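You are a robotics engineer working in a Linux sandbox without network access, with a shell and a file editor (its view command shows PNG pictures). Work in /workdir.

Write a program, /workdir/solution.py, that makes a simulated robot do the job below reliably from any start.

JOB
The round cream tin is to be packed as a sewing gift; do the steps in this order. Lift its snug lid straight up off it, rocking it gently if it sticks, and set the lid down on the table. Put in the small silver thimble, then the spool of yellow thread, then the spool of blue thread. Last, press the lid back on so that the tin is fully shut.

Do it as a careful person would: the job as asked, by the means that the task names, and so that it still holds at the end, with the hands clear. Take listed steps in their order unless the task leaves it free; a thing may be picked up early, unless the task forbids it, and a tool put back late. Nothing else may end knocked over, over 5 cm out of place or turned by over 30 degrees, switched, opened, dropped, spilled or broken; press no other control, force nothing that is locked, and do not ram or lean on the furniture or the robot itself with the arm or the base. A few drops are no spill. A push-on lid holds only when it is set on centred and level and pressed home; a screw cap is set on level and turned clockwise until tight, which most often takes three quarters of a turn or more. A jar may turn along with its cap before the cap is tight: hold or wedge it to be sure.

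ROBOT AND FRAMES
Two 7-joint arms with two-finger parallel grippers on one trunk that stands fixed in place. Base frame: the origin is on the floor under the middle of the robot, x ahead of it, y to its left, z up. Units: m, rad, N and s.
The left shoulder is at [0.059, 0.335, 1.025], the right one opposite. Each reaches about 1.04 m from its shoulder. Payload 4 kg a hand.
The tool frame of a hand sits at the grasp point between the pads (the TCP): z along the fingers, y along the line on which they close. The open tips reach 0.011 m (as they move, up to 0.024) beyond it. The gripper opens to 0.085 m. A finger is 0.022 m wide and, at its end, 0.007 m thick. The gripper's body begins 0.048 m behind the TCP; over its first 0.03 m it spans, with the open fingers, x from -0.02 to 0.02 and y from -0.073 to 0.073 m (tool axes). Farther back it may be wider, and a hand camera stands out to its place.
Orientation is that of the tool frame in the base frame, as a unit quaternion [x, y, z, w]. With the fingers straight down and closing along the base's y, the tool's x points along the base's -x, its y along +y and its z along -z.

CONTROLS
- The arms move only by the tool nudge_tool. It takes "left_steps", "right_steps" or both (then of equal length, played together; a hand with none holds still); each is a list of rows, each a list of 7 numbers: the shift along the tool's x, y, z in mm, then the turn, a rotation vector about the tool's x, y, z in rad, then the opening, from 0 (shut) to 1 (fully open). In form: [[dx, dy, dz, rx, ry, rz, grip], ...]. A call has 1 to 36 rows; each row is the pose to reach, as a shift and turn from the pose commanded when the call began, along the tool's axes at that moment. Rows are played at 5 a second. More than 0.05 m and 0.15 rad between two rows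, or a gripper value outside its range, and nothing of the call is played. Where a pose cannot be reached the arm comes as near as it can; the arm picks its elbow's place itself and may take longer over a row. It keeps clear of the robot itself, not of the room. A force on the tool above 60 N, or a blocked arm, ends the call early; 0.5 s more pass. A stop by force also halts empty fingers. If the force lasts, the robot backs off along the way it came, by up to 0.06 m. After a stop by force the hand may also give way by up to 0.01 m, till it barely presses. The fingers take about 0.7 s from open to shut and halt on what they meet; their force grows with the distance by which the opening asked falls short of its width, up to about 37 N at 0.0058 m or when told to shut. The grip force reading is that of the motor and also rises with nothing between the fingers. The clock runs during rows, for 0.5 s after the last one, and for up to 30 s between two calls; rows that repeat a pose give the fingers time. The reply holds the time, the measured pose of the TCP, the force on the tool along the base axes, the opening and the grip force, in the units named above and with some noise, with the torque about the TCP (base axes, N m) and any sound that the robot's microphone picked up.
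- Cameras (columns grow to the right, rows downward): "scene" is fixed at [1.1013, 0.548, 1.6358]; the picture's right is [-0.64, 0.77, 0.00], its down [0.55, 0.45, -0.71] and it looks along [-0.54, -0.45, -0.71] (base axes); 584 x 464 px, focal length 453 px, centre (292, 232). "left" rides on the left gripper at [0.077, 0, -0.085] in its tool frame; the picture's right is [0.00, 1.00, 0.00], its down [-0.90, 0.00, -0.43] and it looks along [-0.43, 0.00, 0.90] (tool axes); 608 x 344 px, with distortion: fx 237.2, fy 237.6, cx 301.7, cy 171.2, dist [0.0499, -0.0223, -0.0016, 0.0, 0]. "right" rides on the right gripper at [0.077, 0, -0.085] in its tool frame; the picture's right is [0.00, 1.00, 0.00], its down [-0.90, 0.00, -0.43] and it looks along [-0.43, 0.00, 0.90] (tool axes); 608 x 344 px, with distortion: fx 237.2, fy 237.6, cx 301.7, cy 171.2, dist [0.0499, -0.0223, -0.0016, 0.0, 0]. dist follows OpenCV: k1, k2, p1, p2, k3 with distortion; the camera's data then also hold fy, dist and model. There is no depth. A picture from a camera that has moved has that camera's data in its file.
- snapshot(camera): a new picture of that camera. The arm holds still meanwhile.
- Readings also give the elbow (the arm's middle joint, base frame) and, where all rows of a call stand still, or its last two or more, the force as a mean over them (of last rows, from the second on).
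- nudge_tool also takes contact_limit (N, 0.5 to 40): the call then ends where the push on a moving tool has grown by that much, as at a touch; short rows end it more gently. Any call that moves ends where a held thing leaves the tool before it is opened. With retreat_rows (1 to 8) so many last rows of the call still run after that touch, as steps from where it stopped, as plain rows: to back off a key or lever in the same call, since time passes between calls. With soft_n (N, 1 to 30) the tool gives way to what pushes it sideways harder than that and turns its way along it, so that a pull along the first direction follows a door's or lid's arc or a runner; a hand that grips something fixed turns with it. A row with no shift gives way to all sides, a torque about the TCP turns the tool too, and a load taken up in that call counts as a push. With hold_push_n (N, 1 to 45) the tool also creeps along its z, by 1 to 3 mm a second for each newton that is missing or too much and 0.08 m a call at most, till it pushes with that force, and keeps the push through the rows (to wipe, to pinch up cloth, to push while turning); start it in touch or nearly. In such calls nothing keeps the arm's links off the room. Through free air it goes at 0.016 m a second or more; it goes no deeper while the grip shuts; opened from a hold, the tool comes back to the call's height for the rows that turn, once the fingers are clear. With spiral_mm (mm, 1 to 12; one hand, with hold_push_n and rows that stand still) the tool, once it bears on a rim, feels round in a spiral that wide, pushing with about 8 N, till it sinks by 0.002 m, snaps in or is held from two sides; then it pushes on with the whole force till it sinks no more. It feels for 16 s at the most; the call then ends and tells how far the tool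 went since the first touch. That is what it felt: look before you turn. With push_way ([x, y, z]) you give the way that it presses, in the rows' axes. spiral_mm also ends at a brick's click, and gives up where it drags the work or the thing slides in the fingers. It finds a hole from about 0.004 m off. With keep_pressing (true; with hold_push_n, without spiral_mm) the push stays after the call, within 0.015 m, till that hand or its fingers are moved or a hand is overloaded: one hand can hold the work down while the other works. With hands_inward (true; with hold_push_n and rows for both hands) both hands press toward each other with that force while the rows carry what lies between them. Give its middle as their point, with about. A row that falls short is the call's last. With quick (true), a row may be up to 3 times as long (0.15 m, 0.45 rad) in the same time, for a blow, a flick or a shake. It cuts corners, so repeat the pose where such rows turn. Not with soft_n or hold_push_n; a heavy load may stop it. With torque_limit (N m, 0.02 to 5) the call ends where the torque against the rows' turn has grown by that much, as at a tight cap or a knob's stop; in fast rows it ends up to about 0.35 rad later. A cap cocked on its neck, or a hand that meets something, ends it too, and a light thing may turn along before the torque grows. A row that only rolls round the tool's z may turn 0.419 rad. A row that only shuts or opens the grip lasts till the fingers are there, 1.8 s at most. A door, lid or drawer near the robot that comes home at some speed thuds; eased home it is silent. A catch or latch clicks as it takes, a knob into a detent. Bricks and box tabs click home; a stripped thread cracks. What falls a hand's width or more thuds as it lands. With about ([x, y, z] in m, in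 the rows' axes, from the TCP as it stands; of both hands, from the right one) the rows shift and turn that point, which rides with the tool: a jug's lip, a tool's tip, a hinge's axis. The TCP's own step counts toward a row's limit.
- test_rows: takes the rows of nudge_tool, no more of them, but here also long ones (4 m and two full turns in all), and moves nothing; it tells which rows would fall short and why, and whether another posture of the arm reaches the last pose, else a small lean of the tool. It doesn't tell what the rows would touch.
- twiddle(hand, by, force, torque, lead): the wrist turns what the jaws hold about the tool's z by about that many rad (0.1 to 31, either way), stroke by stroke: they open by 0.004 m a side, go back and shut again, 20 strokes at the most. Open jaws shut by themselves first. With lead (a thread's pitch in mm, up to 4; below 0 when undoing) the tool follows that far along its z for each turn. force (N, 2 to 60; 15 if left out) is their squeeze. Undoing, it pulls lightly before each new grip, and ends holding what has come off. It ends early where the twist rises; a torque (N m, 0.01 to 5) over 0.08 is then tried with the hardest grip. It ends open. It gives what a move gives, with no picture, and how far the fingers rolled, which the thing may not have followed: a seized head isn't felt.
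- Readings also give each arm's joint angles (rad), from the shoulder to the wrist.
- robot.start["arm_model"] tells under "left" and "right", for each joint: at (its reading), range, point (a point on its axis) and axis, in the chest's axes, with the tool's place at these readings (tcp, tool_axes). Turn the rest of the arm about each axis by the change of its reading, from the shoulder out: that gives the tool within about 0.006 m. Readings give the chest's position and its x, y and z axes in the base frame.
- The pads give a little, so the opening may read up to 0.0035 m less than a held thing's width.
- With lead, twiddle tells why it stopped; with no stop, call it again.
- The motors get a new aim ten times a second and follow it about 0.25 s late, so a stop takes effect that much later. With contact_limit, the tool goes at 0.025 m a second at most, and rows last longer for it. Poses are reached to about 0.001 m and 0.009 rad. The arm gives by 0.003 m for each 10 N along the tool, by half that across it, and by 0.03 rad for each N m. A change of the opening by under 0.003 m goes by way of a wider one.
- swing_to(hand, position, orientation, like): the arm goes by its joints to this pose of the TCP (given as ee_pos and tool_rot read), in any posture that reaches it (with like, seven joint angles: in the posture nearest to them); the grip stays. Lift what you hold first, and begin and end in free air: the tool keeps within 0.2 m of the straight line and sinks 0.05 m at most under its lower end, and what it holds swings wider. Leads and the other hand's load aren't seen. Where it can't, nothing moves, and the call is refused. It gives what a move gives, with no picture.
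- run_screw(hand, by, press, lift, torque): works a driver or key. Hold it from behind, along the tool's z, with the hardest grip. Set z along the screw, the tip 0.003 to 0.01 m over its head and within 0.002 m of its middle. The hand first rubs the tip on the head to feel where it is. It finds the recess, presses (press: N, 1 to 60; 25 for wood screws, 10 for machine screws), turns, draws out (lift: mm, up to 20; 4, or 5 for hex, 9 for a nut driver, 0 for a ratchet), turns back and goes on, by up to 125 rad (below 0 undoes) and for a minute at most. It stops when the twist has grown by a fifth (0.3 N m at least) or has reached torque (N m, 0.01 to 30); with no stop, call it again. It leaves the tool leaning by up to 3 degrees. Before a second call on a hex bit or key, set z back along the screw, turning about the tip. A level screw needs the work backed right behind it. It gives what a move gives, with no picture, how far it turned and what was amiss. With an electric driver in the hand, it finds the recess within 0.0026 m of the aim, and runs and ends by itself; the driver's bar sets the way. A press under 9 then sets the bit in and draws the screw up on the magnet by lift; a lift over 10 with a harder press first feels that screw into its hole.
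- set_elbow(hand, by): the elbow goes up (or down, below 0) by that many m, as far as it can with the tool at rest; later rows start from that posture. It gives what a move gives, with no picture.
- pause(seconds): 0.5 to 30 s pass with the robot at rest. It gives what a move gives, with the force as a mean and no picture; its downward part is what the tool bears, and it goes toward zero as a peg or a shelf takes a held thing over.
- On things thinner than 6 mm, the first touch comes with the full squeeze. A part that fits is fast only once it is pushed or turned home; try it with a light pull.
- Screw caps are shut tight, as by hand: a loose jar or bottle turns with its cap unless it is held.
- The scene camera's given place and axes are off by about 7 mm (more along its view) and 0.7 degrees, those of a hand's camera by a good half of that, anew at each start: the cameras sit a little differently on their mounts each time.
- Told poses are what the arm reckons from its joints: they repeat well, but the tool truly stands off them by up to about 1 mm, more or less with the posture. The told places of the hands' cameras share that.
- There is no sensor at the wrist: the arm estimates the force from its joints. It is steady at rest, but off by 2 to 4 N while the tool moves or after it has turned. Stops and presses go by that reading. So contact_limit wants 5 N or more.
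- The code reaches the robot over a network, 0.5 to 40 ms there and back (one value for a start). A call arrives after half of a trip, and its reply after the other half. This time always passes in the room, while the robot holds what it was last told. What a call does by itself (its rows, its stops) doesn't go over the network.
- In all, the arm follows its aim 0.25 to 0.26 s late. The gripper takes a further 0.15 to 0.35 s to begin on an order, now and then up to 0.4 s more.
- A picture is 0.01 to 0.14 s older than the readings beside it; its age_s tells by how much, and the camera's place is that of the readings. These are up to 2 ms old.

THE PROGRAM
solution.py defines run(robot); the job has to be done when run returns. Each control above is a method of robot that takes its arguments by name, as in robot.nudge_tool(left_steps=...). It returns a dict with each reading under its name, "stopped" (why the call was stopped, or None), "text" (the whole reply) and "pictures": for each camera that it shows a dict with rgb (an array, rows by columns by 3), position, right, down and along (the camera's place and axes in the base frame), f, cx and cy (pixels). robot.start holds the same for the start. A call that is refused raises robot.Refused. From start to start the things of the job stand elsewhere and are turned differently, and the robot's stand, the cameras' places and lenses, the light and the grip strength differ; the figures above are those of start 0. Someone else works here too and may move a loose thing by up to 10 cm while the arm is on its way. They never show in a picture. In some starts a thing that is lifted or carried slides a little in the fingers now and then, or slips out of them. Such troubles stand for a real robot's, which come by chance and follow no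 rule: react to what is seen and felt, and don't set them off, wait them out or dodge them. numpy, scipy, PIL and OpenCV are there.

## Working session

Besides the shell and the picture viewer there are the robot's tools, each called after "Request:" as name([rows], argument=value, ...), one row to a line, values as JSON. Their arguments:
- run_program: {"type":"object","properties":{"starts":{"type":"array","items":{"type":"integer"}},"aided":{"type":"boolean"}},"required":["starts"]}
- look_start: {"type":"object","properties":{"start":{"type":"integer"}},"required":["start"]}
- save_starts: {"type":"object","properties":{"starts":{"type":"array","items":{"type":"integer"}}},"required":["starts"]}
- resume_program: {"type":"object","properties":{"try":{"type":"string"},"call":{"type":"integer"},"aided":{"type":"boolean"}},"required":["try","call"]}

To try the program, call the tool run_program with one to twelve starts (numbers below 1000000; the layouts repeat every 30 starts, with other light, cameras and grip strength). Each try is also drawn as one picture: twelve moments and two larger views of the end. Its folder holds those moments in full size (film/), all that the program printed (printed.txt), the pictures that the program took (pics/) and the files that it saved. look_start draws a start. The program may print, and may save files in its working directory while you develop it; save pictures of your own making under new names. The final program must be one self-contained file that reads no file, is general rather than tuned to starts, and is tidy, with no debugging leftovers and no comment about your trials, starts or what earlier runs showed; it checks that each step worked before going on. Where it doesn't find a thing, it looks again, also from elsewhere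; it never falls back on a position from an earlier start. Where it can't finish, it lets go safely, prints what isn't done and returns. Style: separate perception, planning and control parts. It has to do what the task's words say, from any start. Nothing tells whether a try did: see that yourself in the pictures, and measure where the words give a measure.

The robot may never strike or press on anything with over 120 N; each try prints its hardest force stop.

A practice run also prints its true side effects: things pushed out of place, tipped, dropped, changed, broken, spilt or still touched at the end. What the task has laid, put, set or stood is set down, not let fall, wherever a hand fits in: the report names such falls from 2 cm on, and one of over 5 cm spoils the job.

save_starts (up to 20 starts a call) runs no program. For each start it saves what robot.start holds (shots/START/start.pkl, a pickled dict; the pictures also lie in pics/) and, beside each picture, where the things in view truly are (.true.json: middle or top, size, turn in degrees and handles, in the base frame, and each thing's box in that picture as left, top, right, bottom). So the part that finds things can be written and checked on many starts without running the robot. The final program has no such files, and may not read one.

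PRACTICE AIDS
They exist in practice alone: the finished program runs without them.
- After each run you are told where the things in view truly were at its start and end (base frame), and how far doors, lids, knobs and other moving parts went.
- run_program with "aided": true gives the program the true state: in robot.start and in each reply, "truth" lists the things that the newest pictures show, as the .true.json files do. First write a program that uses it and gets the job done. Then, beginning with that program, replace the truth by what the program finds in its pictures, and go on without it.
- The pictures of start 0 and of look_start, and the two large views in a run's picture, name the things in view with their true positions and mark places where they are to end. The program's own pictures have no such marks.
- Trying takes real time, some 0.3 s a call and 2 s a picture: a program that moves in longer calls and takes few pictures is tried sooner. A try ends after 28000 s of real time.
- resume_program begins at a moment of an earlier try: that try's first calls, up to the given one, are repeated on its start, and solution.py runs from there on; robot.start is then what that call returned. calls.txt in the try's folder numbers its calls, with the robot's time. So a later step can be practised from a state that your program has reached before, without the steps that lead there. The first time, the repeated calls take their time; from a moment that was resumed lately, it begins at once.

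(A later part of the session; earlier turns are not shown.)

View /workdir/runs/046_start600/film.png

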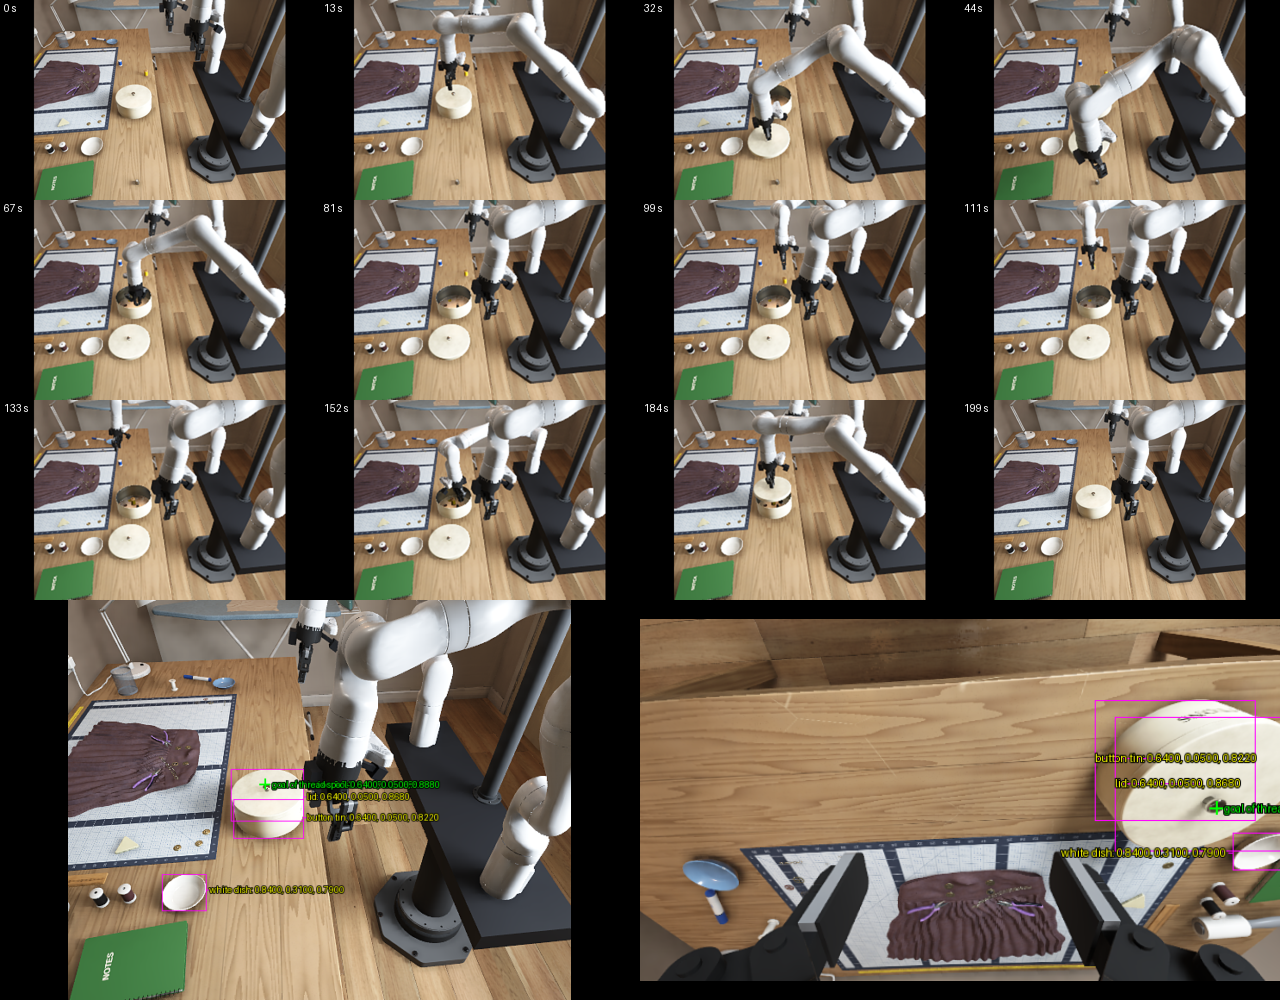

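```bash
cd /workdir && cat dev/tins.py; cat dev/fin.py; ls runs/046_start600 runs/046_start600/pics
```

```text
# montage of the last look into the open tin of each run (final builds: found from the camera's place)
import sys; sys.path.insert(0,'/workdir/dev')
from fin import *
globals().update(src())
ims=[]
for d in sorted(sum([glob.glob('/workdir/runs/%s*'%a) for a in sys.argv[2:]],[])):
    fs=sorted(glob.glob(d+'/pics/*t.png'))[::-1]
    c=at_height(tool_of(pic(fs[0])).to_base(PINCH_DEPTH*UP),TIN_RIM_Z)
    for f in fs[1:]:
        p=pic(f)
        if flat_distance(tool_of(p).to_base(PINCH_DEPTH*UP),c)>0.02: continue
        v=fview(f); rim=fit_ring(v,TIN_RING,Circle(c))
        if rim is None: continue
        x,y=v.project(at_height(c,TIN_FLOOR_Z+0.01))
        im,_=crop(cv2.imread(f),(x,y),100,1.5)
        im=(255*(im/255.)**0.7).astype(np.uint8)
        cv2.putText(im,d.split('start')[-1],(3,16),0,0.6,(0,255,0),2); ims.append(im); break
    else: print('none',d)
mont(ims,sys.argv[1],5)
# views from final-build runs (no log): the tool's pose follows from the camera's told place
import sys; sys.path.insert(0,'/workdir/dev')
from data import *
def tool_of(p,opening=0.085):
    g=src.g
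    if not hasattr(tool_of,'rel'):
        s=load_shot(0)[0]; q=s.pic; t=s.tool
        A=np.array([q['right'],q['down'],q['along']]).T
        tool_of.rel=(t.rotation.inv()*g['Rotation'].from_matrix(A), t.rotation.inv().apply(np.array(q['position'])-t.tcp))
    R=g['Rotation'].from_matrix(np.array([p['right'],p['down'],p['along']]).T)*tool_of.rel[0].inv()
    return g['Tool'](np.array(p['position'])-R.apply(tool_of.rel[1]),R,opening)
def fview(f,opening=0.085):
    g=src.g; cam=f[:-4].split('_')[-1]; f0=os.path.dirname(f)+'/000_%s.png'%cam
    if f0 not in MOUNT: p0=pic(f0); MOUNT[f0]=g['find_mount_error'](p0,tool_of(p0))[1]
    p=pic(f); return g['hand_view'](p,tool_of(p,opening),MOUNT[f0])
runs/046_start600:
calls.txt
film
film.png
pics
printed.txt
solution.py

runs/046_start600/pics:
000_left.json
000_left.png
000_right.json
000_right.png
000_scene.json
000_scene.png
004_left.json
004_left.png
005_right.json
005_right.png
008_left.json
008_left.png
009_right.json
009_right.png
011_left.json
011_left.png
016_right.json
016_right.png
021_left.json
021_left.png
029_left.json
029_left.png
031_left.json
031_left.png
034_left.json
034_left.png
038_left.json
038_left.png
044_left.json
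044_left.png
052_left.json
052_left.png
056_right.json
056_right.png
059_right.json
059_right.png
063_right.json
063_right.png
066_right.json
066_right.png
069_right.json
069_right.png
073_right.json
073_right.png
079_right.json
079_right.png
087_right.json
087_right.png
089_right.json
089_right.png
093_right.json
093_right.png
099_right.json
099_right.png
107_right.json
107_right.png
110_left.json
110_left.png
111_right.json
111_right.png
114_left.json
114_left.png
116_left.json
116_left.png
122_right.json
122_right.png
123_left.json
123_left.png
125_left.json
125_left.png
133_left.json
133_left.png
```

Request:
run_program(starts=[601,602,603,604,605,606,607,608,609,610])

```text
start 601: the program ran to its end; ended at 184 s after 100 calls; force stops 0; side effects: none; picture: runs/047_start601/film.png
truly, at the start (base frame, m): button tin middle [0.64, 0.05, 0.822], turned -90.0 degrees; thimble middle [0.691, 0.253, 0.791], turned -64.0 degrees; thread spool middle [0.547, -0.31, 0.801], turned 80.0 degrees; thread spool middle [0.614, -0.261, 0.801], turned 91.0 degrees; lid middle [0.64, 0.05, 0.868], turned -90.0 degrees
truly, at the end (base frame, m): button tin middle [0.64, 0.05, 0.822], turned -90.0 degrees; lid middle [0.64, 0.05, 0.868], turned -89.0 degrees; white dish middle [0.84, 0.31, 0.79], turned -90.0 degrees
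The tin is packed and shut.

start 602: the program ran to its end; ended at 198 s after 108 calls; force stops 0; side effects: none; picture: runs/047_start602/film.png
truly, at the start (base frame, m): button tin middle [0.64, 0.0, 0.822], turned -90.0 degrees; thimble middle [0.727, 0.284, 0.791], turned 125.0 degrees; thread spool middle [0.732, -0.335, 0.801], turned 151.0 degrees; thread spool middle [0.616, -0.318, 0.801], turned 68.0 degrees; lid middle [0.64, 0.0, 0.868], turned -90.0 degrees
truly, at the end (base frame, m): button tin middle [0.64, 0.0, 0.822], turned -90.0 degrees; lid middle [0.64, 0.0, 0.868], turned -90.0 degrees; white dish middle [0.84, 0.26, 0.79], turned -90.0 degrees
truly, parts that move: chain-nose pliers grip turns from 21 (shut) to 0 (open) degrees: 20.8 at the start, 20.8 to 20.8 on the way, 20.8 at the end; chain-nose pliers grip turns from 17 (shut) to 0 (open) degrees: 17 at the start, 17 to 17 on the way, 17 at the end; chain-nose pliers grip turns from 17 (shut) to 0 (open) degrees: 17 at the start, 17 to 17 on the way, 17 at the end
The tin is packed and shut.

start 603: the program ran to its end; ended at 189 s after 103 calls; force stops 0; side effects: none; picture: runs/047_start603/film.png
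truly, at the start (base frame, m): button tin middle [0.64, -0.05, 0.822], turned -90.0 degrees; thimble middle [0.613, 0.309, 0.791], turned 124.0 degrees; thread spool middle [0.661, -0.187, 0.801], turned 65.0 degrees; thread spool middle [0.542, -0.232, 0.801], turned 114.0 degrees; lid middle [0.64, -0.05, 0.868], turned -90.0 degrees
truly, at the end (base frame, m): button tin middle [0.64, -0.05, 0.822], turned -90.0 degrees; thimble middle [0.62, -0.04, 0.795], turned -132.0 degrees; thread spool middle [0.621, -0.077, 0.805], turned -149.0 degrees; thread spool middle [0.657, -0.051, 0.805], turned 127.0 degrees; lid middle [0.64, -0.05, 0.868], turned -90.0 degrees; button middle [0.67, -0.1, 0.786], turned 9.0 degrees; white dish middle [0.84, 0.21, 0.79], turned -90.0 degrees; button middle [0.685, -0.02, 0.786], turned -57.0 degrees; button middle [0.695, -0.06, 0.786], turned -24.0 degrees
truly, parts that move: chain-nose pliers grip turns from 21 (shut) to 0 (open) degrees: 20.8 at the start, 20.8 to 20.8 on the way, 20.8 at the end; chain-nose pliers grip turns from 17 (shut) to 0 (open) degrees: 17 at the start, 17 to 17 on the way, 17 at the end; chain-nose pliers grip turns from 21 (shut) to 0 (open) degrees: 20.8 at the start, 20.8 to 20.8 on the way, 20.8 at the end; chain-nose pliers grip turns from 17 (shut) to 0 (open) degrees: 17 at the start, 17 to 17 on the way, 17 at the end
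The tin is packed and shut.

start 604: the program ran to its end; ended at 199 s after 108 calls; force stops 0; side effects: none; picture: runs/047_start604/film.png
truly, at the start (base frame, m): button tin middle [0.64, 0.0, 0.822], turned -90.0 degrees; thimble middle [0.744, 0.141, 0.791], turned 35.0 degrees; thread spool middle [0.637, -0.419, 0.801], turned -34.0 degrees; thread spool middle [0.63, -0.207, 0.801], turned -83.0 degrees; lid middle [0.64, 0.0, 0.868], turned -90.0 degrees
truly, at the end (base frame, m): button tin middle [0.64, -0.001, 0.822], turned -90.0 degrees; lid middle [0.64, -0.001, 0.868], turned -91.0 degrees; white dish middle [0.84, 0.26, 0.79], turned -90.0 degrees
truly, parts that move: chain-nose pliers grip turns from 21 (shut) to 0 (open) degrees: 20.8 at the start, 20.8 to 20.8 on the way, 20.8 at the end
The tin is packed and shut.

start 605: the program ran to its end; ended at 188 s after 100 calls; force stops 0; side effects: none; picture: runs/047_start605/film.png
truly, at the start (base frame, m): button tin middle [0.64, 0.05, 0.822], turned -90.0 degrees; thimble middle [0.677, 0.253, 0.791], turned -178.0 degrees; thread spool middle [0.594, -0.347, 0.801], turned 176.0 degrees; thread spool middle [0.698, -0.41, 0.801], turned -178.0 degrees; lid middle [0.64, 0.05, 0.868], turned -90.0 degrees
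truly, at the end (base frame, m): button tin middle [0.64, 0.05, 0.822], turned -90.0 degrees; lid middle [0.64, 0.05, 0.868], turned -90.0 degrees; white dish middle [0.84, 0.31, 0.79], turned -90.0 degrees
truly, parts that move: chain-nose pliers grip turns from 21 (shut) to 0 (open) degrees: 20.8 at the start, 20.8 to 20.8 on the way, 20.8 at the end
The tin is packed and shut.

start 606: the program ran to its end; ended at 187 s after 100 calls; force stops 0; side effects: none; picture: runs/047_start606/film.png
truly, at the start (base frame, m): button tin middle [0.64, 0.0, 0.822], turned -90.0 degrees; thimble middle [0.542, 0.197, 0.791], turned 117.0 degrees; thread spool middle [0.528, -0.29, 0.801], turned -51.0 degrees; thread spool middle [0.613, -0.313, 0.801], turned 61.0 degrees; lid middle [0.64, 0.0, 0.868], turned -90.0 degrees
truly, at the end (base frame, m): button tin middle [0.64, 0.0, 0.822], turned -90.0 degrees; lid middle [0.64, 0.0, 0.869], turned -90.0 degrees; white dish middle [0.84, 0.26, 0.79], turned -90.0 degrees
The tin is packed and shut.

start 607: the program ran to its end; ended at 179 s after 100 calls; force stops 0; side effects: none; picture: runs/047_start607/film.png
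truly, at the start (base frame, m): button tin middle [0.64, 0.05, 0.822], turned -90.0 degrees; thimble middle [0.516, 0.407, 0.791], turned 3.0 degrees; thread spool middle [0.519, -0.088, 0.801], turned 92.0 degrees; thread spool middle [0.543, -0.282, 0.801], turned -121.0 degrees; lid middle [0.64, 0.05, 0.868], turned -90.0 degrees
truly, at the end (base frame, m): button tin middle [0.64, 0.05, 0.822], turned -90.0 degrees; lid middle [0.64, 0.05, 0.868], turned -90.0 degrees; white dish middle [0.84, 0.31, 0.79], turned -90.0 degrees
The tin is packed and shut.

start 608: the program ran to its end; ended at 188 s after 102 calls; force stops 0; side effects: none; picture: runs/047_start608/film.png
truly, at the start (base frame, m): button tin middle [0.64, 0.0, 0.822], turned -90.0 degrees; thimble middle [0.658, 0.383, 0.791], turned -156.0 degrees; thread spool middle [0.636, -0.262, 0.801], turned 42.0 degrees; thread spool middle [0.519, -0.157, 0.801], turned -80.0 degrees; lid middle [0.64, 0.0, 0.868], turned -90.0 degrees
truly, at the end (base frame, m): button tin middle [0.64, 0.0, 0.822], turned -90.0 degrees; thimble middle [0.623, 0.008, 0.795], turned -70.0 degrees; thread spool middle [0.659, -0.01, 0.805], turned 14.0 degrees; thread spool middle [0.62, -0.037, 0.805], turned 167.0 degrees; lid middle [0.64, 0.0, 0.868], turned -91.0 degrees; button middle [0.67, -0.05, 0.786], turned 9.0 degrees; white dish middle [0.84, 0.26, 0.79], turned -90.0 degrees; button middle [0.685, 0.03, 0.786], turned -57.0 degrees; button middle [0.695, -0.01, 0.786], turned -24.0 degrees
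truly, parts that move: chain-nose pliers grip turns from 21 (shut) to 0 (open) degrees: 20.8 at the start, 20.8 to 20.8 on the way, 20.8 at the end
The tin is packed and shut.

start 609: the program ran to its end; ended at 182 s after 100 calls; force stops 0; side effects: none; picture: runs/047_start609/film.png
truly, at the start (base frame, m): button tin middle [0.64, 0.05, 0.822], turned -90.0 degrees; thimble middle [0.625, 0.293, 0.791], turned 108.0 degrees; thread spool middle [0.611, -0.363, 0.801], turned 73.0 degrees; thread spool middle [0.523, -0.101, 0.801], turned 152.0 degrees; lid middle [0.64, 0.05, 0.868], turned -90.0 degrees
truly, at the end (base frame, m): button tin middle [0.64, 0.05, 0.822], turned -90.0 degrees; lid middle [0.64, 0.05, 0.868], turned -90.0 degrees; white dish middle [0.84, 0.31, 0.79], turned -90.0 degrees
truly, parts that move: chain-nose pliers grip turns from 21 (shut) to 0 (open) degrees: 20.8 at the start, 20.8 to 20.8 on the way, 20.8 at the end; chain-nose pliers grip turns from 17 (shut) to 0 (open) degrees: 17 at the start, 17 to 17 on the way, 17 at the end
The tin is packed and shut.

start 610: the program ran to its end; ended at 177 s after 100 calls; force stops 0; side effects: none; picture: runs/047_start610/film.png
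truly, at the start (base frame, m): button tin middle [0.64, 0.0, 0.822], turned -90.0 degrees; thimble middle [0.518, 0.428, 0.791], turned 93.0 degrees; thread spool middle [0.694, -0.148, 0.801], turned -156.0 degrees; thread spool middle [0.602, -0.293, 0.801], turned 36.0 degrees; lid middle [0.64, 0.0, 0.868], turned -90.0 degrees
truly, at the end (base frame, m): button tin middle [0.64, 0.0, 0.822], turned -90.0 degrees; lid middle [0.64, 0.0, 0.869], turned -91.0 degrees; white dish middle [0.84, 0.26, 0.79], turned -90.0 degrees
The tin is packed and shut.
```

```bash
cd /workdir && python dev/tins.py v/tins.png 046 047; for d in runs/046* runs/047*; do echo $d: $(cat $d/printed.txt); done
```

```text
runs/046_start600: The tin is packed and shut.
runs/047_start601: The tin is packed and shut.
runs/047_start602: The tin is packed and shut.
runs/047_start603: The tin is packed and shut.
runs/047_start604: The tin is packed and shut.
runs/047_start605: The tin is packed and shut.
runs/047_start606: The tin is packed and shut.
runs/047_start607: The tin is packed and shut.
runs/047_start608: The tin is packed and shut.
runs/047_start609: The tin is packed and shut.
runs/047_start610: The tin is packed and shut.
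```

View /workdir/v/tins.png

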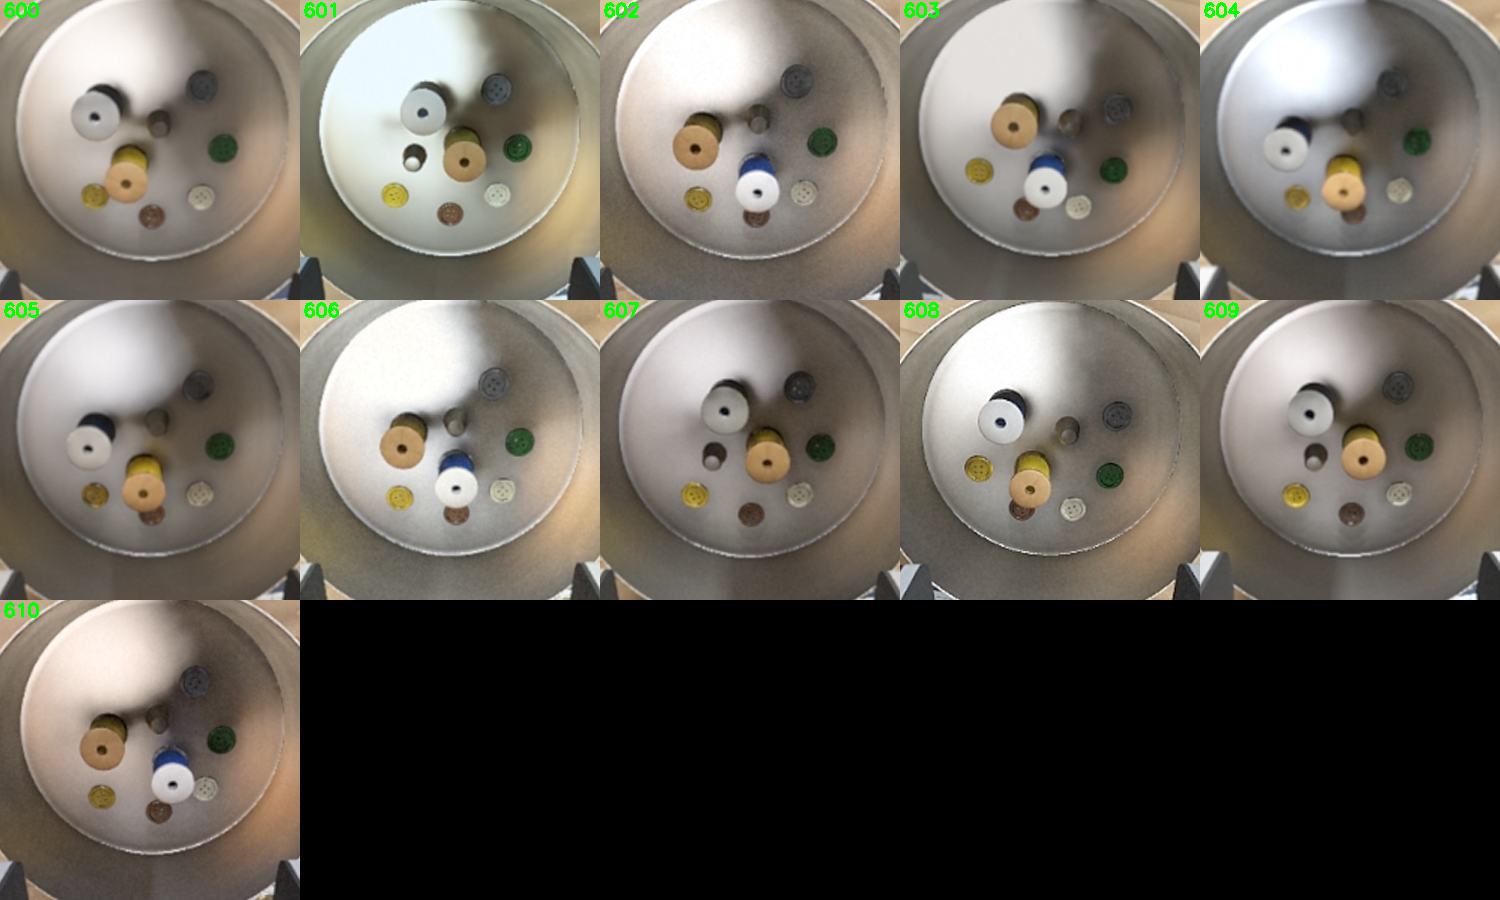

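Request:
run_program(starts=[611,612,613,614,615,616,617,618,619])

```text
start 611: the program ran to its end; ended at 188 s after 100 calls; force stops 0; side effects: none; picture: runs/048_start611/film.png
truly, at the start (base frame, m): button tin middle [0.64, 0.05, 0.822], turned -90.0 degrees; thimble middle [0.532, 0.459, 0.791], turned -128.0 degrees; thread spool middle [0.54, -0.283, 0.801], turned -130.0 degrees; thread spool middle [0.709, -0.173, 0.801], turned -87.0 degrees; lid middle [0.64, 0.05, 0.868], turned -90.0 degrees
truly, at the end (base frame, m): button tin middle [0.64, 0.05, 0.822], turned -90.0 degrees; lid middle [0.64, 0.05, 0.868], turned -90.0 degrees; white dish middle [0.84, 0.31, 0.79], turned -90.0 degrees
truly, parts that move: chain-nose pliers grip turns from 17 (shut) to 0 (open) degrees: 17 at the start, 17 to 17 on the way, 17 at the end
The tin is packed and shut.

start 612: the program ran to its end; ended at 197 s after 108 calls; force stops 0; side effects: none; picture: runs/048_start612/film.png
truly, at the start (base frame, m): button tin middle [0.64, 0.0, 0.822], turned -90.0 degrees; thimble middle [0.738, 0.297, 0.791], turned 130.0 degrees; thread spool middle [0.515, -0.217, 0.801], turned -145.0 degrees; thread spool middle [0.634, -0.462, 0.801], turned 143.0 degrees; lid middle [0.64, 0.0, 0.868], turned -90.0 degrees
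truly, at the end (base frame, m): button tin middle [0.64, 0.0, 0.822], turned -90.0 degrees; lid middle [0.64, 0.0, 0.868], turned -90.0 degrees; white dish middle [0.84, 0.26, 0.79], turned -90.0 degrees
truly, parts that move: chain-nose pliers grip turns from 21 (shut) to 0 (open) degrees: 20.8 at the start, 20.8 to 20.8 on the way, 20.8 at the end
The tin is packed and shut.

start 613: the program ran to its end; ended at 181 s after 99 calls; force stops 0; side effects: none; picture: runs/048_start613/film.png
truly, at the start (base frame, m): button tin middle [0.64, 0.05, 0.822], turned -90.0 degrees; thimble middle [0.594, 0.476, 0.791], turned -167.0 degrees; thread spool middle [0.616, -0.091, 0.801], turned -32.0 degrees; thread spool middle [0.554, -0.124, 0.801], turned -42.0 degrees; lid middle [0.64, 0.05, 0.868], turned -90.0 degrees
truly, at the end (base frame, m): button tin middle [0.64, 0.05, 0.822], turned -90.0 degrees; lid middle [0.64, 0.05, 0.868], turned -87.0 degrees; white dish middle [0.84, 0.31, 0.79], turned -90.0 degrees
The tin is packed and shut.

start 614: the program ran to its end; ended at 213 s after 110 calls; force stops 0; side effects: none; picture: runs/048_start614/film.png
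truly, at the start (base frame, m): button tin middle [0.64, 0.05, 0.822], turned -90.0 degrees; thimble middle [0.64, 0.216, 0.791], turned 103.0 degrees; thread spool middle [0.652, -0.322, 0.801], turned 112.0 degrees; thread spool middle [0.513, -0.339, 0.801], turned -82.0 degrees; lid middle [0.64, 0.05, 0.868], turned -90.0 degrees
truly, at the end (base frame, m): button tin middle [0.64, 0.05, 0.822], turned -90.0 degrees; lid middle [0.64, 0.05, 0.868], turned -90.0 degrees; white dish middle [0.84, 0.31, 0.79], turned -90.0 degrees
truly, parts that move: chain-nose pliers grip turns from 21 (shut) to 0 (open) degrees: 20.8 at the start, 20.8 to 20.8 on the way, 20.8 at the end
The tin is packed and shut.

start 615: the program ran to its end; ended at 199 s after 108 calls; force stops 0; side effects: none; picture: runs/048_start615/film.png
truly, at the start (base frame, m): button tin middle [0.64, 0.0, 0.822], turned -90.0 degrees; thimble middle [0.585, 0.29, 0.791], turned 10.0 degrees; thread spool middle [0.7, -0.273, 0.801], turned 31.0 degrees; thread spool middle [0.723, -0.358, 0.801], turned 108.0 degrees; lid middle [0.64, 0.0, 0.868], turned -90.0 degrees
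truly, at the end (base frame, m): button tin middle [0.64, 0.0, 0.822], turned -90.0 degrees; thimble middle [0.622, 0.008, 0.795], turned 105.0 degrees; thread spool middle [0.659, -0.01, 0.805], turned 9.0 degrees; thread spool middle [0.621, -0.036, 0.805], turned -3.0 degrees; lid middle [0.64, 0.0, 0.868], turned -90.0 degrees; button middle [0.685, 0.03, 0.786], turned -57.0 degrees; white dish middle [0.84, 0.26, 0.79], turned -90.0 degrees; button middle [0.695, -0.01, 0.786], turned -24.0 degrees
truly, parts that move: chain-nose pliers grip turns from 21 (shut) to 0 (open) degrees: 20.8 at the start, 20.8 to 20.8 on the way, 20.8 at the end; chain-nose pliers grip turns from 17 (shut) to 0 (open) degrees: 17 at the start, 17 to 17 on the way, 17 at the end; chain-nose pliers grip turns from 21 (shut) to 0 (open) degrees: 20.8 at the start, 20.8 to 20.8 on the way, 20.8 at the end
The tin is packed and shut.

start 616: the program ran to its end; ended at 189 s after 100 calls; force stops 0; side effects: none; picture: runs/048_start616/film.png
truly, at the start (base frame, m): button tin middle [0.49, 0.05, 0.822], turned -90.0 degrees; thimble middle [0.425, 0.392, 0.791], turned 133.0 degrees; thread spool middle [0.547, -0.111, 0.801], turned -19.0 degrees; thread spool middle [0.472, -0.412, 0.801], turned -54.0 degrees; lid middle [0.49, 0.05, 0.868], turned -90.0 degrees
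truly, at the end (base frame, m): button tin middle [0.49, 0.05, 0.822], turned -90.0 degrees; thimble middle [0.472, 0.059, 0.795], turned -135.0 degrees; thread spool middle [0.472, 0.023, 0.805], turned -108.0 degrees; thread spool middle [0.509, 0.06, 0.805], turned -16.0 degrees; lid middle [0.49, 0.05, 0.868], turned -90.0 degrees; button middle [0.535, 0.08, 0.786], turned -57.0 degrees; white dish middle [0.69, 0.31, 0.79], turned -90.0 degrees; button middle [0.545, 0.04, 0.786], turned -24.0 degrees
The tin is packed and shut.

start 617: the program ran to its end; ended at 199 s after 108 calls; force stops 0; side effects: none; picture: runs/048_start617/film.png
truly, at the start (base frame, m): button tin middle [0.64, 0.1, 0.822], turned -90.0 degrees; thimble middle [0.608, 0.322, 0.791], turned 163.0 degrees; thread spool middle [0.584, -0.333, 0.801], turned 83.0 degrees; thread spool middle [0.701, -0.035, 0.801], turned -79.0 degrees; lid middle [0.64, 0.1, 0.868], turned -90.0 degrees
truly, at the end (base frame, m): button tin middle [0.64, 0.1, 0.822], turned -90.0 degrees; lid middle [0.64, 0.1, 0.868], turned -90.0 degrees; white dish middle [0.84, 0.36, 0.79], turned -90.0 degrees
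The tin is packed and shut.

start 618: the program ran to its end; ended at 197 s after 113 calls; force stops 0; side effects: none; picture: runs/048_start618/film.png
truly, at the start (base frame, m): button tin middle [0.64, 0.05, 0.822], turned -90.0 degrees; thimble middle [0.526, 0.183, 0.791], turned 29.0 degrees; thread spool middle [0.598, -0.089, 0.801], turned 121.0 degrees; thread spool middle [0.718, -0.257, 0.801], turned -107.0 degrees; lid middle [0.64, 0.05, 0.868], turned -90.0 degrees
truly, at the end (base frame, m): button tin middle [0.64, 0.05, 0.822], turned -90.0 degrees; lid middle [0.64, 0.05, 0.868], turned -93.0 degrees; white dish middle [0.84, 0.31, 0.79], turned -90.0 degrees
truly, parts that move: chain-nose pliers grip turns from 17 (shut) to 0 (open) degrees: 17 at the start, 17 to 17 on the way, 17 at the end; chain-nose pliers grip turns from 21 (shut) to 0 (open) degrees: 20.8 at the start, 20.8 to 20.8 on the way, 20.8 at the end; chain-nose pliers grip turns from 17 (shut) to 0 (open) degrees: 17 at the start, 17 to 17 on the way, 17 at the end; chain-nose pliers grip turns from 21 (shut) to 0 (open) degrees: 20.8 at the start, 20.8 to 20.8 on the way, 20.8 at the end
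Setback in 'press the lid on': it slipped from the fingers.
The tin is packed and shut.

start 619: the program ran to its end; ended at 197 s after 107 calls; force stops 0; side effects: none; picture: runs/048_start619/film.png
truly, at the start (base frame, m): button tin middle [0.64, 0.0, 0.822], turned -90.0 degrees; thimble middle [0.584, 0.385, 0.791], turned 161.0 degrees; thread spool middle [0.715, -0.39, 0.801], turned -99.0 degrees; thread spool middle [0.535, -0.408, 0.801], turned -49.0 degrees; lid middle [0.64, 0.0, 0.868], turned -90.0 degrees
truly, at the end (base frame, m): button tin middle [0.64, 0.0, 0.822], turned -90.0 degrees; lid middle [0.64, 0.0, 0.868], turned -90.0 degrees; white dish middle [0.84, 0.26, 0.79], turned -90.0 degrees
truly, parts that move: chain-nose pliers grip turns from 21 (shut) to 0 (open) degrees: 20.8 at the start, 20.8 to 20.8 on the way, 20.8 at the end; chain-nose pliers grip turns from 21 (shut) to 0 (open) degrees: 20.8 at the start, 20.8 to 20.8 on the way, 20.8 at the end; chain-nose pliers grip turns from 17 (shut) to 0 (open) degrees: 17 at the start, 17 to 17 on the way, 17 at the end
The tin is packed and shut.
```

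Request:
run_program(starts=[620,621,622,623,624,625,626,627,628,629])

```text
start 620: the program ran to its end; ended at 191 s after 100 calls; force stops 0; side effects: none; picture: runs/049_start620/film.png
truly, at the start (base frame, m): button tin middle [0.64, 0.05, 0.822], turned -90.0 degrees; thimble middle [0.547, 0.342, 0.791], turned -133.0 degrees; thread spool middle [0.514, -0.328, 0.801], turned 110.0 degrees; thread spool middle [0.739, -0.225, 0.801], turned -32.0 degrees; lid middle [0.64, 0.05, 0.868], turned -90.0 degrees
truly, at the end (base frame, m): button tin middle [0.64, 0.05, 0.822], turned -90.0 degrees; lid middle [0.64, 0.05, 0.868], turned -90.0 degrees; white dish middle [0.84, 0.31, 0.79], turned -90.0 degrees
truly, parts that move: chain-nose pliers grip turns from 17 (shut) to 0 (open) degrees: 17 at the start, 17 to 17 on the way, 17 at the end; chain-nose pliers grip turns from 17 (shut) to 0 (open) degrees: 17 at the start, 17 to 17 on the way, 17 at the end; chain-nose pliers grip turns from 21 (shut) to 0 (open) degrees: 20.8 at the start, 20.8 to 20.8 on the way, 20.8 at the end
The tin is packed and shut.

start 621: the program ran to its end; ended at 184 s after 100 calls; force stops 0; side effects: none; picture: runs/049_start621/film.png
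truly, at the start (base frame, m): button tin middle [0.69, -0.05, 0.822], turned -90.0 degrees; thimble middle [0.751, 0.4, 0.791], turned 1.0 degrees; thread spool middle [0.715, -0.229, 0.801], turned 101.0 degrees; thread spool middle [0.683, -0.399, 0.801], turned 98.0 degrees; lid middle [0.69, -0.05, 0.868], turned -90.0 degrees
truly, at the end (base frame, m): button tin middle [0.69, -0.05, 0.822], turned -90.0 degrees; lid middle [0.69, -0.05, 0.868], turned -91.0 degrees; white dish middle [0.89, 0.21, 0.79], turned -90.0 degrees
truly, parts that move: chain-nose pliers grip turns from 21 (shut) to 0 (open) degrees: 20.8 at the start, 20.8 to 20.8 on the way, 20.8 at the end
The tin is packed and shut.

start 622: the program ran to its end; ended at 190 s after 101 calls; force stops 0; side effects: none; picture: runs/049_start622/film.png
truly, at the start (base frame, m): button tin middle [0.69, -0.15, 0.822], turned -90.0 degrees; thimble middle [0.639, 0.311, 0.791], turned -89.0 degrees; thread spool middle [0.679, -0.308, 0.801], turned 13.0 degrees; thread spool middle [0.736, -0.303, 0.801], turned 147.0 degrees; lid middle [0.69, -0.15, 0.868], turned -90.0 degrees
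truly, at the end (base frame, m): button tin middle [0.69, -0.15, 0.822], turned -90.0 degrees; thimble middle [0.69, -0.178, 0.795], turned 24.0 degrees; thread spool middle [0.7, -0.139, 0.805], turned 27.0 degrees; thread spool middle [0.653, -0.16, 0.805], turned -169.0 degrees; lid middle [0.69, -0.15, 0.868], turned -90.0 degrees; button middle [0.72, -0.2, 0.786], turned 9.0 degrees; white dish middle [0.89, 0.11, 0.79], turned -90.0 degrees; button middle [0.735, -0.12, 0.786], turned -57.0 degrees; button middle [0.745, -0.16, 0.786], turned -24.0 degrees
truly, parts that move: chain-nose pliers grip turns from 21 (shut) to 0 (open) degrees: 20.8 at the start, 20.8 to 20.8 on the way, 20.8 at the end; chain-nose pliers grip turns from 21 (shut) to 0 (open) degrees: 20.8 at the start, 20.8 to 20.8 on the way, 20.8 at the end; chain-nose pliers grip turns from 17 (shut) to 0 (open) degrees: 17 at the start, 17 to 17 on the way, 17 at the end; chain-nose pliers grip turns from 17 (shut) to 0 (open) degrees: 17 at the start, 17 to 17 on the way, 17 at the end
The tin is packed and shut.

start 623: the program ran to its end; ended at 183 s after 100 calls; force stops 0; side effects: none; picture: runs/049_start623/film.png
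truly, at the start (base frame, m): button tin middle [0.44, 0.1, 0.822], turned -90.0 degrees; thimble middle [0.522, 0.243, 0.791], turned 28.0 degrees; thread spool middle [0.335, -0.081, 0.801], turned 10.0 degrees; thread spool middle [0.372, -0.286, 0.801], turned -55.0 degrees; lid middle [0.44, 0.1, 0.868], turned -90.0 degrees; spare crest button middle [0.615, 0.16, 0.785], turned 40.0 degrees; spare crest button middle [0.63, 0.2, 0.785], turned -70.0 degrees; spare crest button middle [0.685, 0.21, 0.785], turned -150.0 degrees; white dish middle [0.64, 0.36, 0.79], turned -90.0 degrees; sewn crest button middle [0.72, -0.161, 0.786], turned -89.0 degrees; sewn crest button middle [0.727, -0.255, 0.787], turned -93.0 degrees
truly, at the end (base frame, m): button tin middle [0.44, 0.1, 0.822], turned -90.0 degrees; lid middle [0.44, 0.1, 0.868], turned -90.0 degrees; white dish middle [0.64, 0.36, 0.79], turned -90.0 degrees
The tin is packed and shut.

start 624: the program ran to its end; ended at 192 s after 101 calls; force stops 0; side effects: none; picture: runs/049_start624/film.png
truly, at the start (base frame, m): button tin middle [0.64, -0.05, 0.822], turned -90.0 degrees; thimble middle [0.708, 0.172, 0.791], turned 40.0 degrees; thread spool middle [0.572, -0.365, 0.801], turned -125.0 degrees; thread spool middle [0.529, -0.458, 0.801], turned -100.0 degrees; lid middle [0.64, -0.05, 0.868], turned -90.0 degrees
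truly, at the end (base frame, m): button tin middle [0.64, -0.05, 0.822], turned -90.0 degrees; lid middle [0.64, -0.05, 0.868], turned -90.0 degrees; white dish middle [0.84, 0.21, 0.79], turned -90.0 degrees
The tin is packed and shut.

start 625: the program ran to its end; ended at 202 s after 109 calls; force stops 0; side effects: none; picture: runs/049_start625/film.png
truly, at the start (base frame, m): button tin middle [0.44, 0.0, 0.822], turned -90.0 degrees; thimble middle [0.481, 0.302, 0.791], turned -22.0 degrees; thread spool middle [0.363, -0.169, 0.801], turned -82.0 degrees; thread spool middle [0.414, -0.283, 0.801], turned -133.0 degrees; lid middle [0.44, 0.0, 0.868], turned -90.0 degrees; spare crest button middle [0.63, 0.1, 0.785], turned -70.0 degrees; spare crest button middle [0.615, 0.06, 0.785], turned 40.0 degrees; white dish middle [0.64, 0.26, 0.79], turned -90.0 degrees
truly, at the end (base frame, m): button tin middle [0.44, 0.001, 0.822], turned -90.0 degrees; thimble middle [0.423, 0.008, 0.795], turned 76.0 degrees; thread spool middle [0.457, -0.007, 0.805], turned -122.0 degrees; thread spool middle [0.421, -0.037, 0.805], turned 123.0 degrees; lid middle [0.44, 0.001, 0.868], turned -90.0 degrees; button middle [0.47, -0.049, 0.786], turned 9.0 degrees; button middle [0.485, 0.03, 0.786], turned -57.0 degrees; white dish middle [0.64, 0.26, 0.79], turned -90.0 degrees; button middle [0.495, -0.01, 0.786], turned -24.0 degrees
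truly, parts that move: chain-nose pliers grip turns from 21 (shut) to 0 (open) degrees: 20.8 at the start, 20.8 to 20.8 on the way, 20.8 at the end
The tin is packed and shut.

start 626: the program ran to its end; ended at 185 s after 103 calls; force stops 0; side effects: none; picture: runs/049_start626/film.png
truly, at the start (base frame, m): button tin middle [0.64, 0.05, 0.822], turned -90.0 degrees; thimble middle [0.688, 0.495, 0.791], turned 17.0 degrees; thread spool middle [0.691, -0.154, 0.801], turned 39.0 degrees; thread spool middle [0.581, -0.29, 0.801], turned 133.0 degrees; lid middle [0.64, 0.05, 0.868], turned -90.0 degrees
truly, at the end (base frame, m): button tin middle [0.64, 0.05, 0.822], turned -90.0 degrees; lid middle [0.64, 0.05, 0.868], turned -87.0 degrees; white dish middle [0.84, 0.31, 0.79], turned -90.0 degrees
truly, parts that move: chain-nose pliers grip turns from 17 (shut) to 0 (open) degrees: 17 at the start, 17 to 17 on the way, 17 at the end
The tin is packed and shut.

start 627: the program ran to its end; ended at 182 s after 102 calls; force stops 0; side effects: none; picture: runs/049_start627/film.png
truly, at the start (base frame, m): button tin middle [0.64, 0.05, 0.822], turned -90.0 degrees; thimble middle [0.586, 0.4, 0.791], turned -2.0 degrees; thread spool middle [0.573, -0.138, 0.801], turned -17.0 degrees; thread spool middle [0.69, -0.115, 0.801], turned -82.0 degrees; lid middle [0.64, 0.05, 0.868], turned -90.0 degrees
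truly, at the end (base frame, m): button tin middle [0.64, 0.05, 0.822], turned -90.0 degrees; thimble middle [0.639, 0.024, 0.795], turned 97.0 degrees; thread spool middle [0.639, 0.059, 0.805], turned -93.0 degrees; thread spool middle [0.603, 0.041, 0.805], turned -67.0 degrees; lid middle [0.64, 0.05, 0.868], turned -90.0 degrees; white dish middle [0.84, 0.31, 0.79], turned -90.0 degrees; button middle [0.685, 0.08, 0.786], turned -57.0 degrees; button middle [0.695, 0.04, 0.786], turned -24.0 degrees
truly, parts that move: chain-nose pliers grip turns from 21 (shut) to 0 (open) degrees: 20.8 at the start, 20.8 to 20.8 on the way, 20.8 at the end; chain-nose pliers grip turns from 21 (shut) to 0 (open) degrees: 20.8 at the start, 20.8 to 20.8 on the way, 20.8 at the end; chain-nose pliers grip turns from 17 (shut) to 0 (open) degrees: 17 at the start, 17 to 17 on the way, 17 at the end; chain-nose pliers grip turns from 17 (shut) to 0 (open) degrees: 17 at the start, 17 to 17 on the way, 17 at the end
The tin is packed and shut.

start 628: the program ran to its end; ended at 188 s after 100 calls; force stops 0; side effects: none; picture: runs/049_start628/film.png
truly, at the start (base frame, m): button tin middle [0.64, 0.05, 0.822], turned -90.0 degrees; thimble middle [0.651, 0.49, 0.791], turned -139.0 degrees; thread spool middle [0.71, -0.115, 0.801], turned 55.0 degrees; thread spool middle [0.695, -0.301, 0.801], turned 123.0 degrees; lid middle [0.64, 0.05, 0.868], turned -90.0 degrees
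truly, at the end (base frame, m): button tin middle [0.64, 0.05, 0.822], turned -90.0 degrees; lid middle [0.64, 0.05, 0.868], turned -90.0 degrees; white dish middle [0.84, 0.31, 0.79], turned -90.0 degrees
truly, parts that move: chain-nose pliers grip turns from 17 (shut) to 0 (open) degrees: 17 at the start, 17 to 17 on the way, 17 at the end; chain-nose pliers grip turns from 21 (shut) to 0 (open) degrees: 20.8 at the start, 20.8 to 20.8 on the way, 20.8 at the end; chain-nose pliers grip turns from 21 (shut) to 0 (open) degrees: 20.8 at the start, 20.8 to 20.8 on the way, 20.8 at the end; chain-nose pliers grip turns from 17 (shut) to 0 (open) degrees: 17 at the start, 17 to 17 on the way, 17 at the end
The tin is packed and shut.

start 629: the program ran to its end; ended at 203 s after 108 calls; force stops 0; side effects: none; picture: runs/049_start629/film.png
truly, at the start (base frame, m): button tin middle [0.64, 0.0, 0.822], turned -90.0 degrees; thimble middle [0.72, 0.309, 0.791], turned -174.0 degrees; thread spool middle [0.573, -0.413, 0.801], turned -48.0 degrees; thread spool middle [0.515, -0.327, 0.801], turned -138.0 degrees; lid middle [0.64, 0.0, 0.868], turned -90.0 degrees
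truly, at the end (base frame, m): button tin middle [0.64, 0.0, 0.822], turned -90.0 degrees; thimble middle [0.622, 0.009, 0.795], turned -103.0 degrees; thread spool middle [0.658, -0.009, 0.805], turned -26.0 degrees; thread spool middle [0.595, -0.019, 0.805], turned -109.0 degrees; lid middle [0.64, 0.0, 0.868], turned -90.0 degrees; button middle [0.685, 0.03, 0.786], turned -57.0 degrees; white dish middle [0.84, 0.26, 0.79], turned -90.0 degrees; button middle [0.695, -0.01, 0.786], turned -24.0 degrees
truly, parts that move: chain-nose pliers grip turns from 21 (shut) to 0 (open) degrees: 20.8 at the start, 20.8 to 20.8 on the way, 20.8 at the end
The tin is packed and shut.
```

```bash
cd /workdir && python dev/tins.py v/tins.png 048 049; tail -40 runs/048_start618/calls.txt | cut -c1-200; ls runs/048_start618/pics | grep png | tail -12
```

```text
74 145.4 s nudge_tool
75 147.9 s nudge_tool
76 147.9 s snapshot
77 151.1 s nudge_tool
78 153.8 s nudge_tool
79 153.8 s snapshot
80 153.9 s snapshot
81 156.2 s nudge_tool
82 156.2 s snapshot
83 158.2 s nudge_tool
84 158.2 s snapshot
85 159.7 s nudge_tool
86 160.8 s nudge_tool
87 163.7 s nudge_tool
88 164.9 s pause
89 166.5 s nudge_tool
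90 166.5 s snapshot
91 169.2 s nudge_tool
92 169.2 s snapshot
93 169.2 s snapshot
94 171.6 s nudge_tool
95 171.6 s snapshot
96 173.5 s nudge_tool
97 173.5 s snapshot
98 175.1 s nudge_tool
99 176.2 s nudge_tool
100 179.5 s nudge_tool
101 182.4 s nudge_tool
102 182.4 s snapshot
103 182.5 s snapshot
104 184.5 s nudge_tool
105 184.5 s snapshot
106 186.2 s nudge_tool
107 187.3 s nudge_tool
108 189.7 s nudge_tool
109 191.0 s nudge_tool
110 192.3 s nudge_tool
111 194.1 s nudge_tool
112 194.1 s snapshot
113 196.9 s nudge_tool
100_right.png
103_left.png
105_left.png
112_left.png
114_left.png
115_right.png
117_left.png
119_left.png
125_right.png
126_left.png
129_left.png
136_left.png
```

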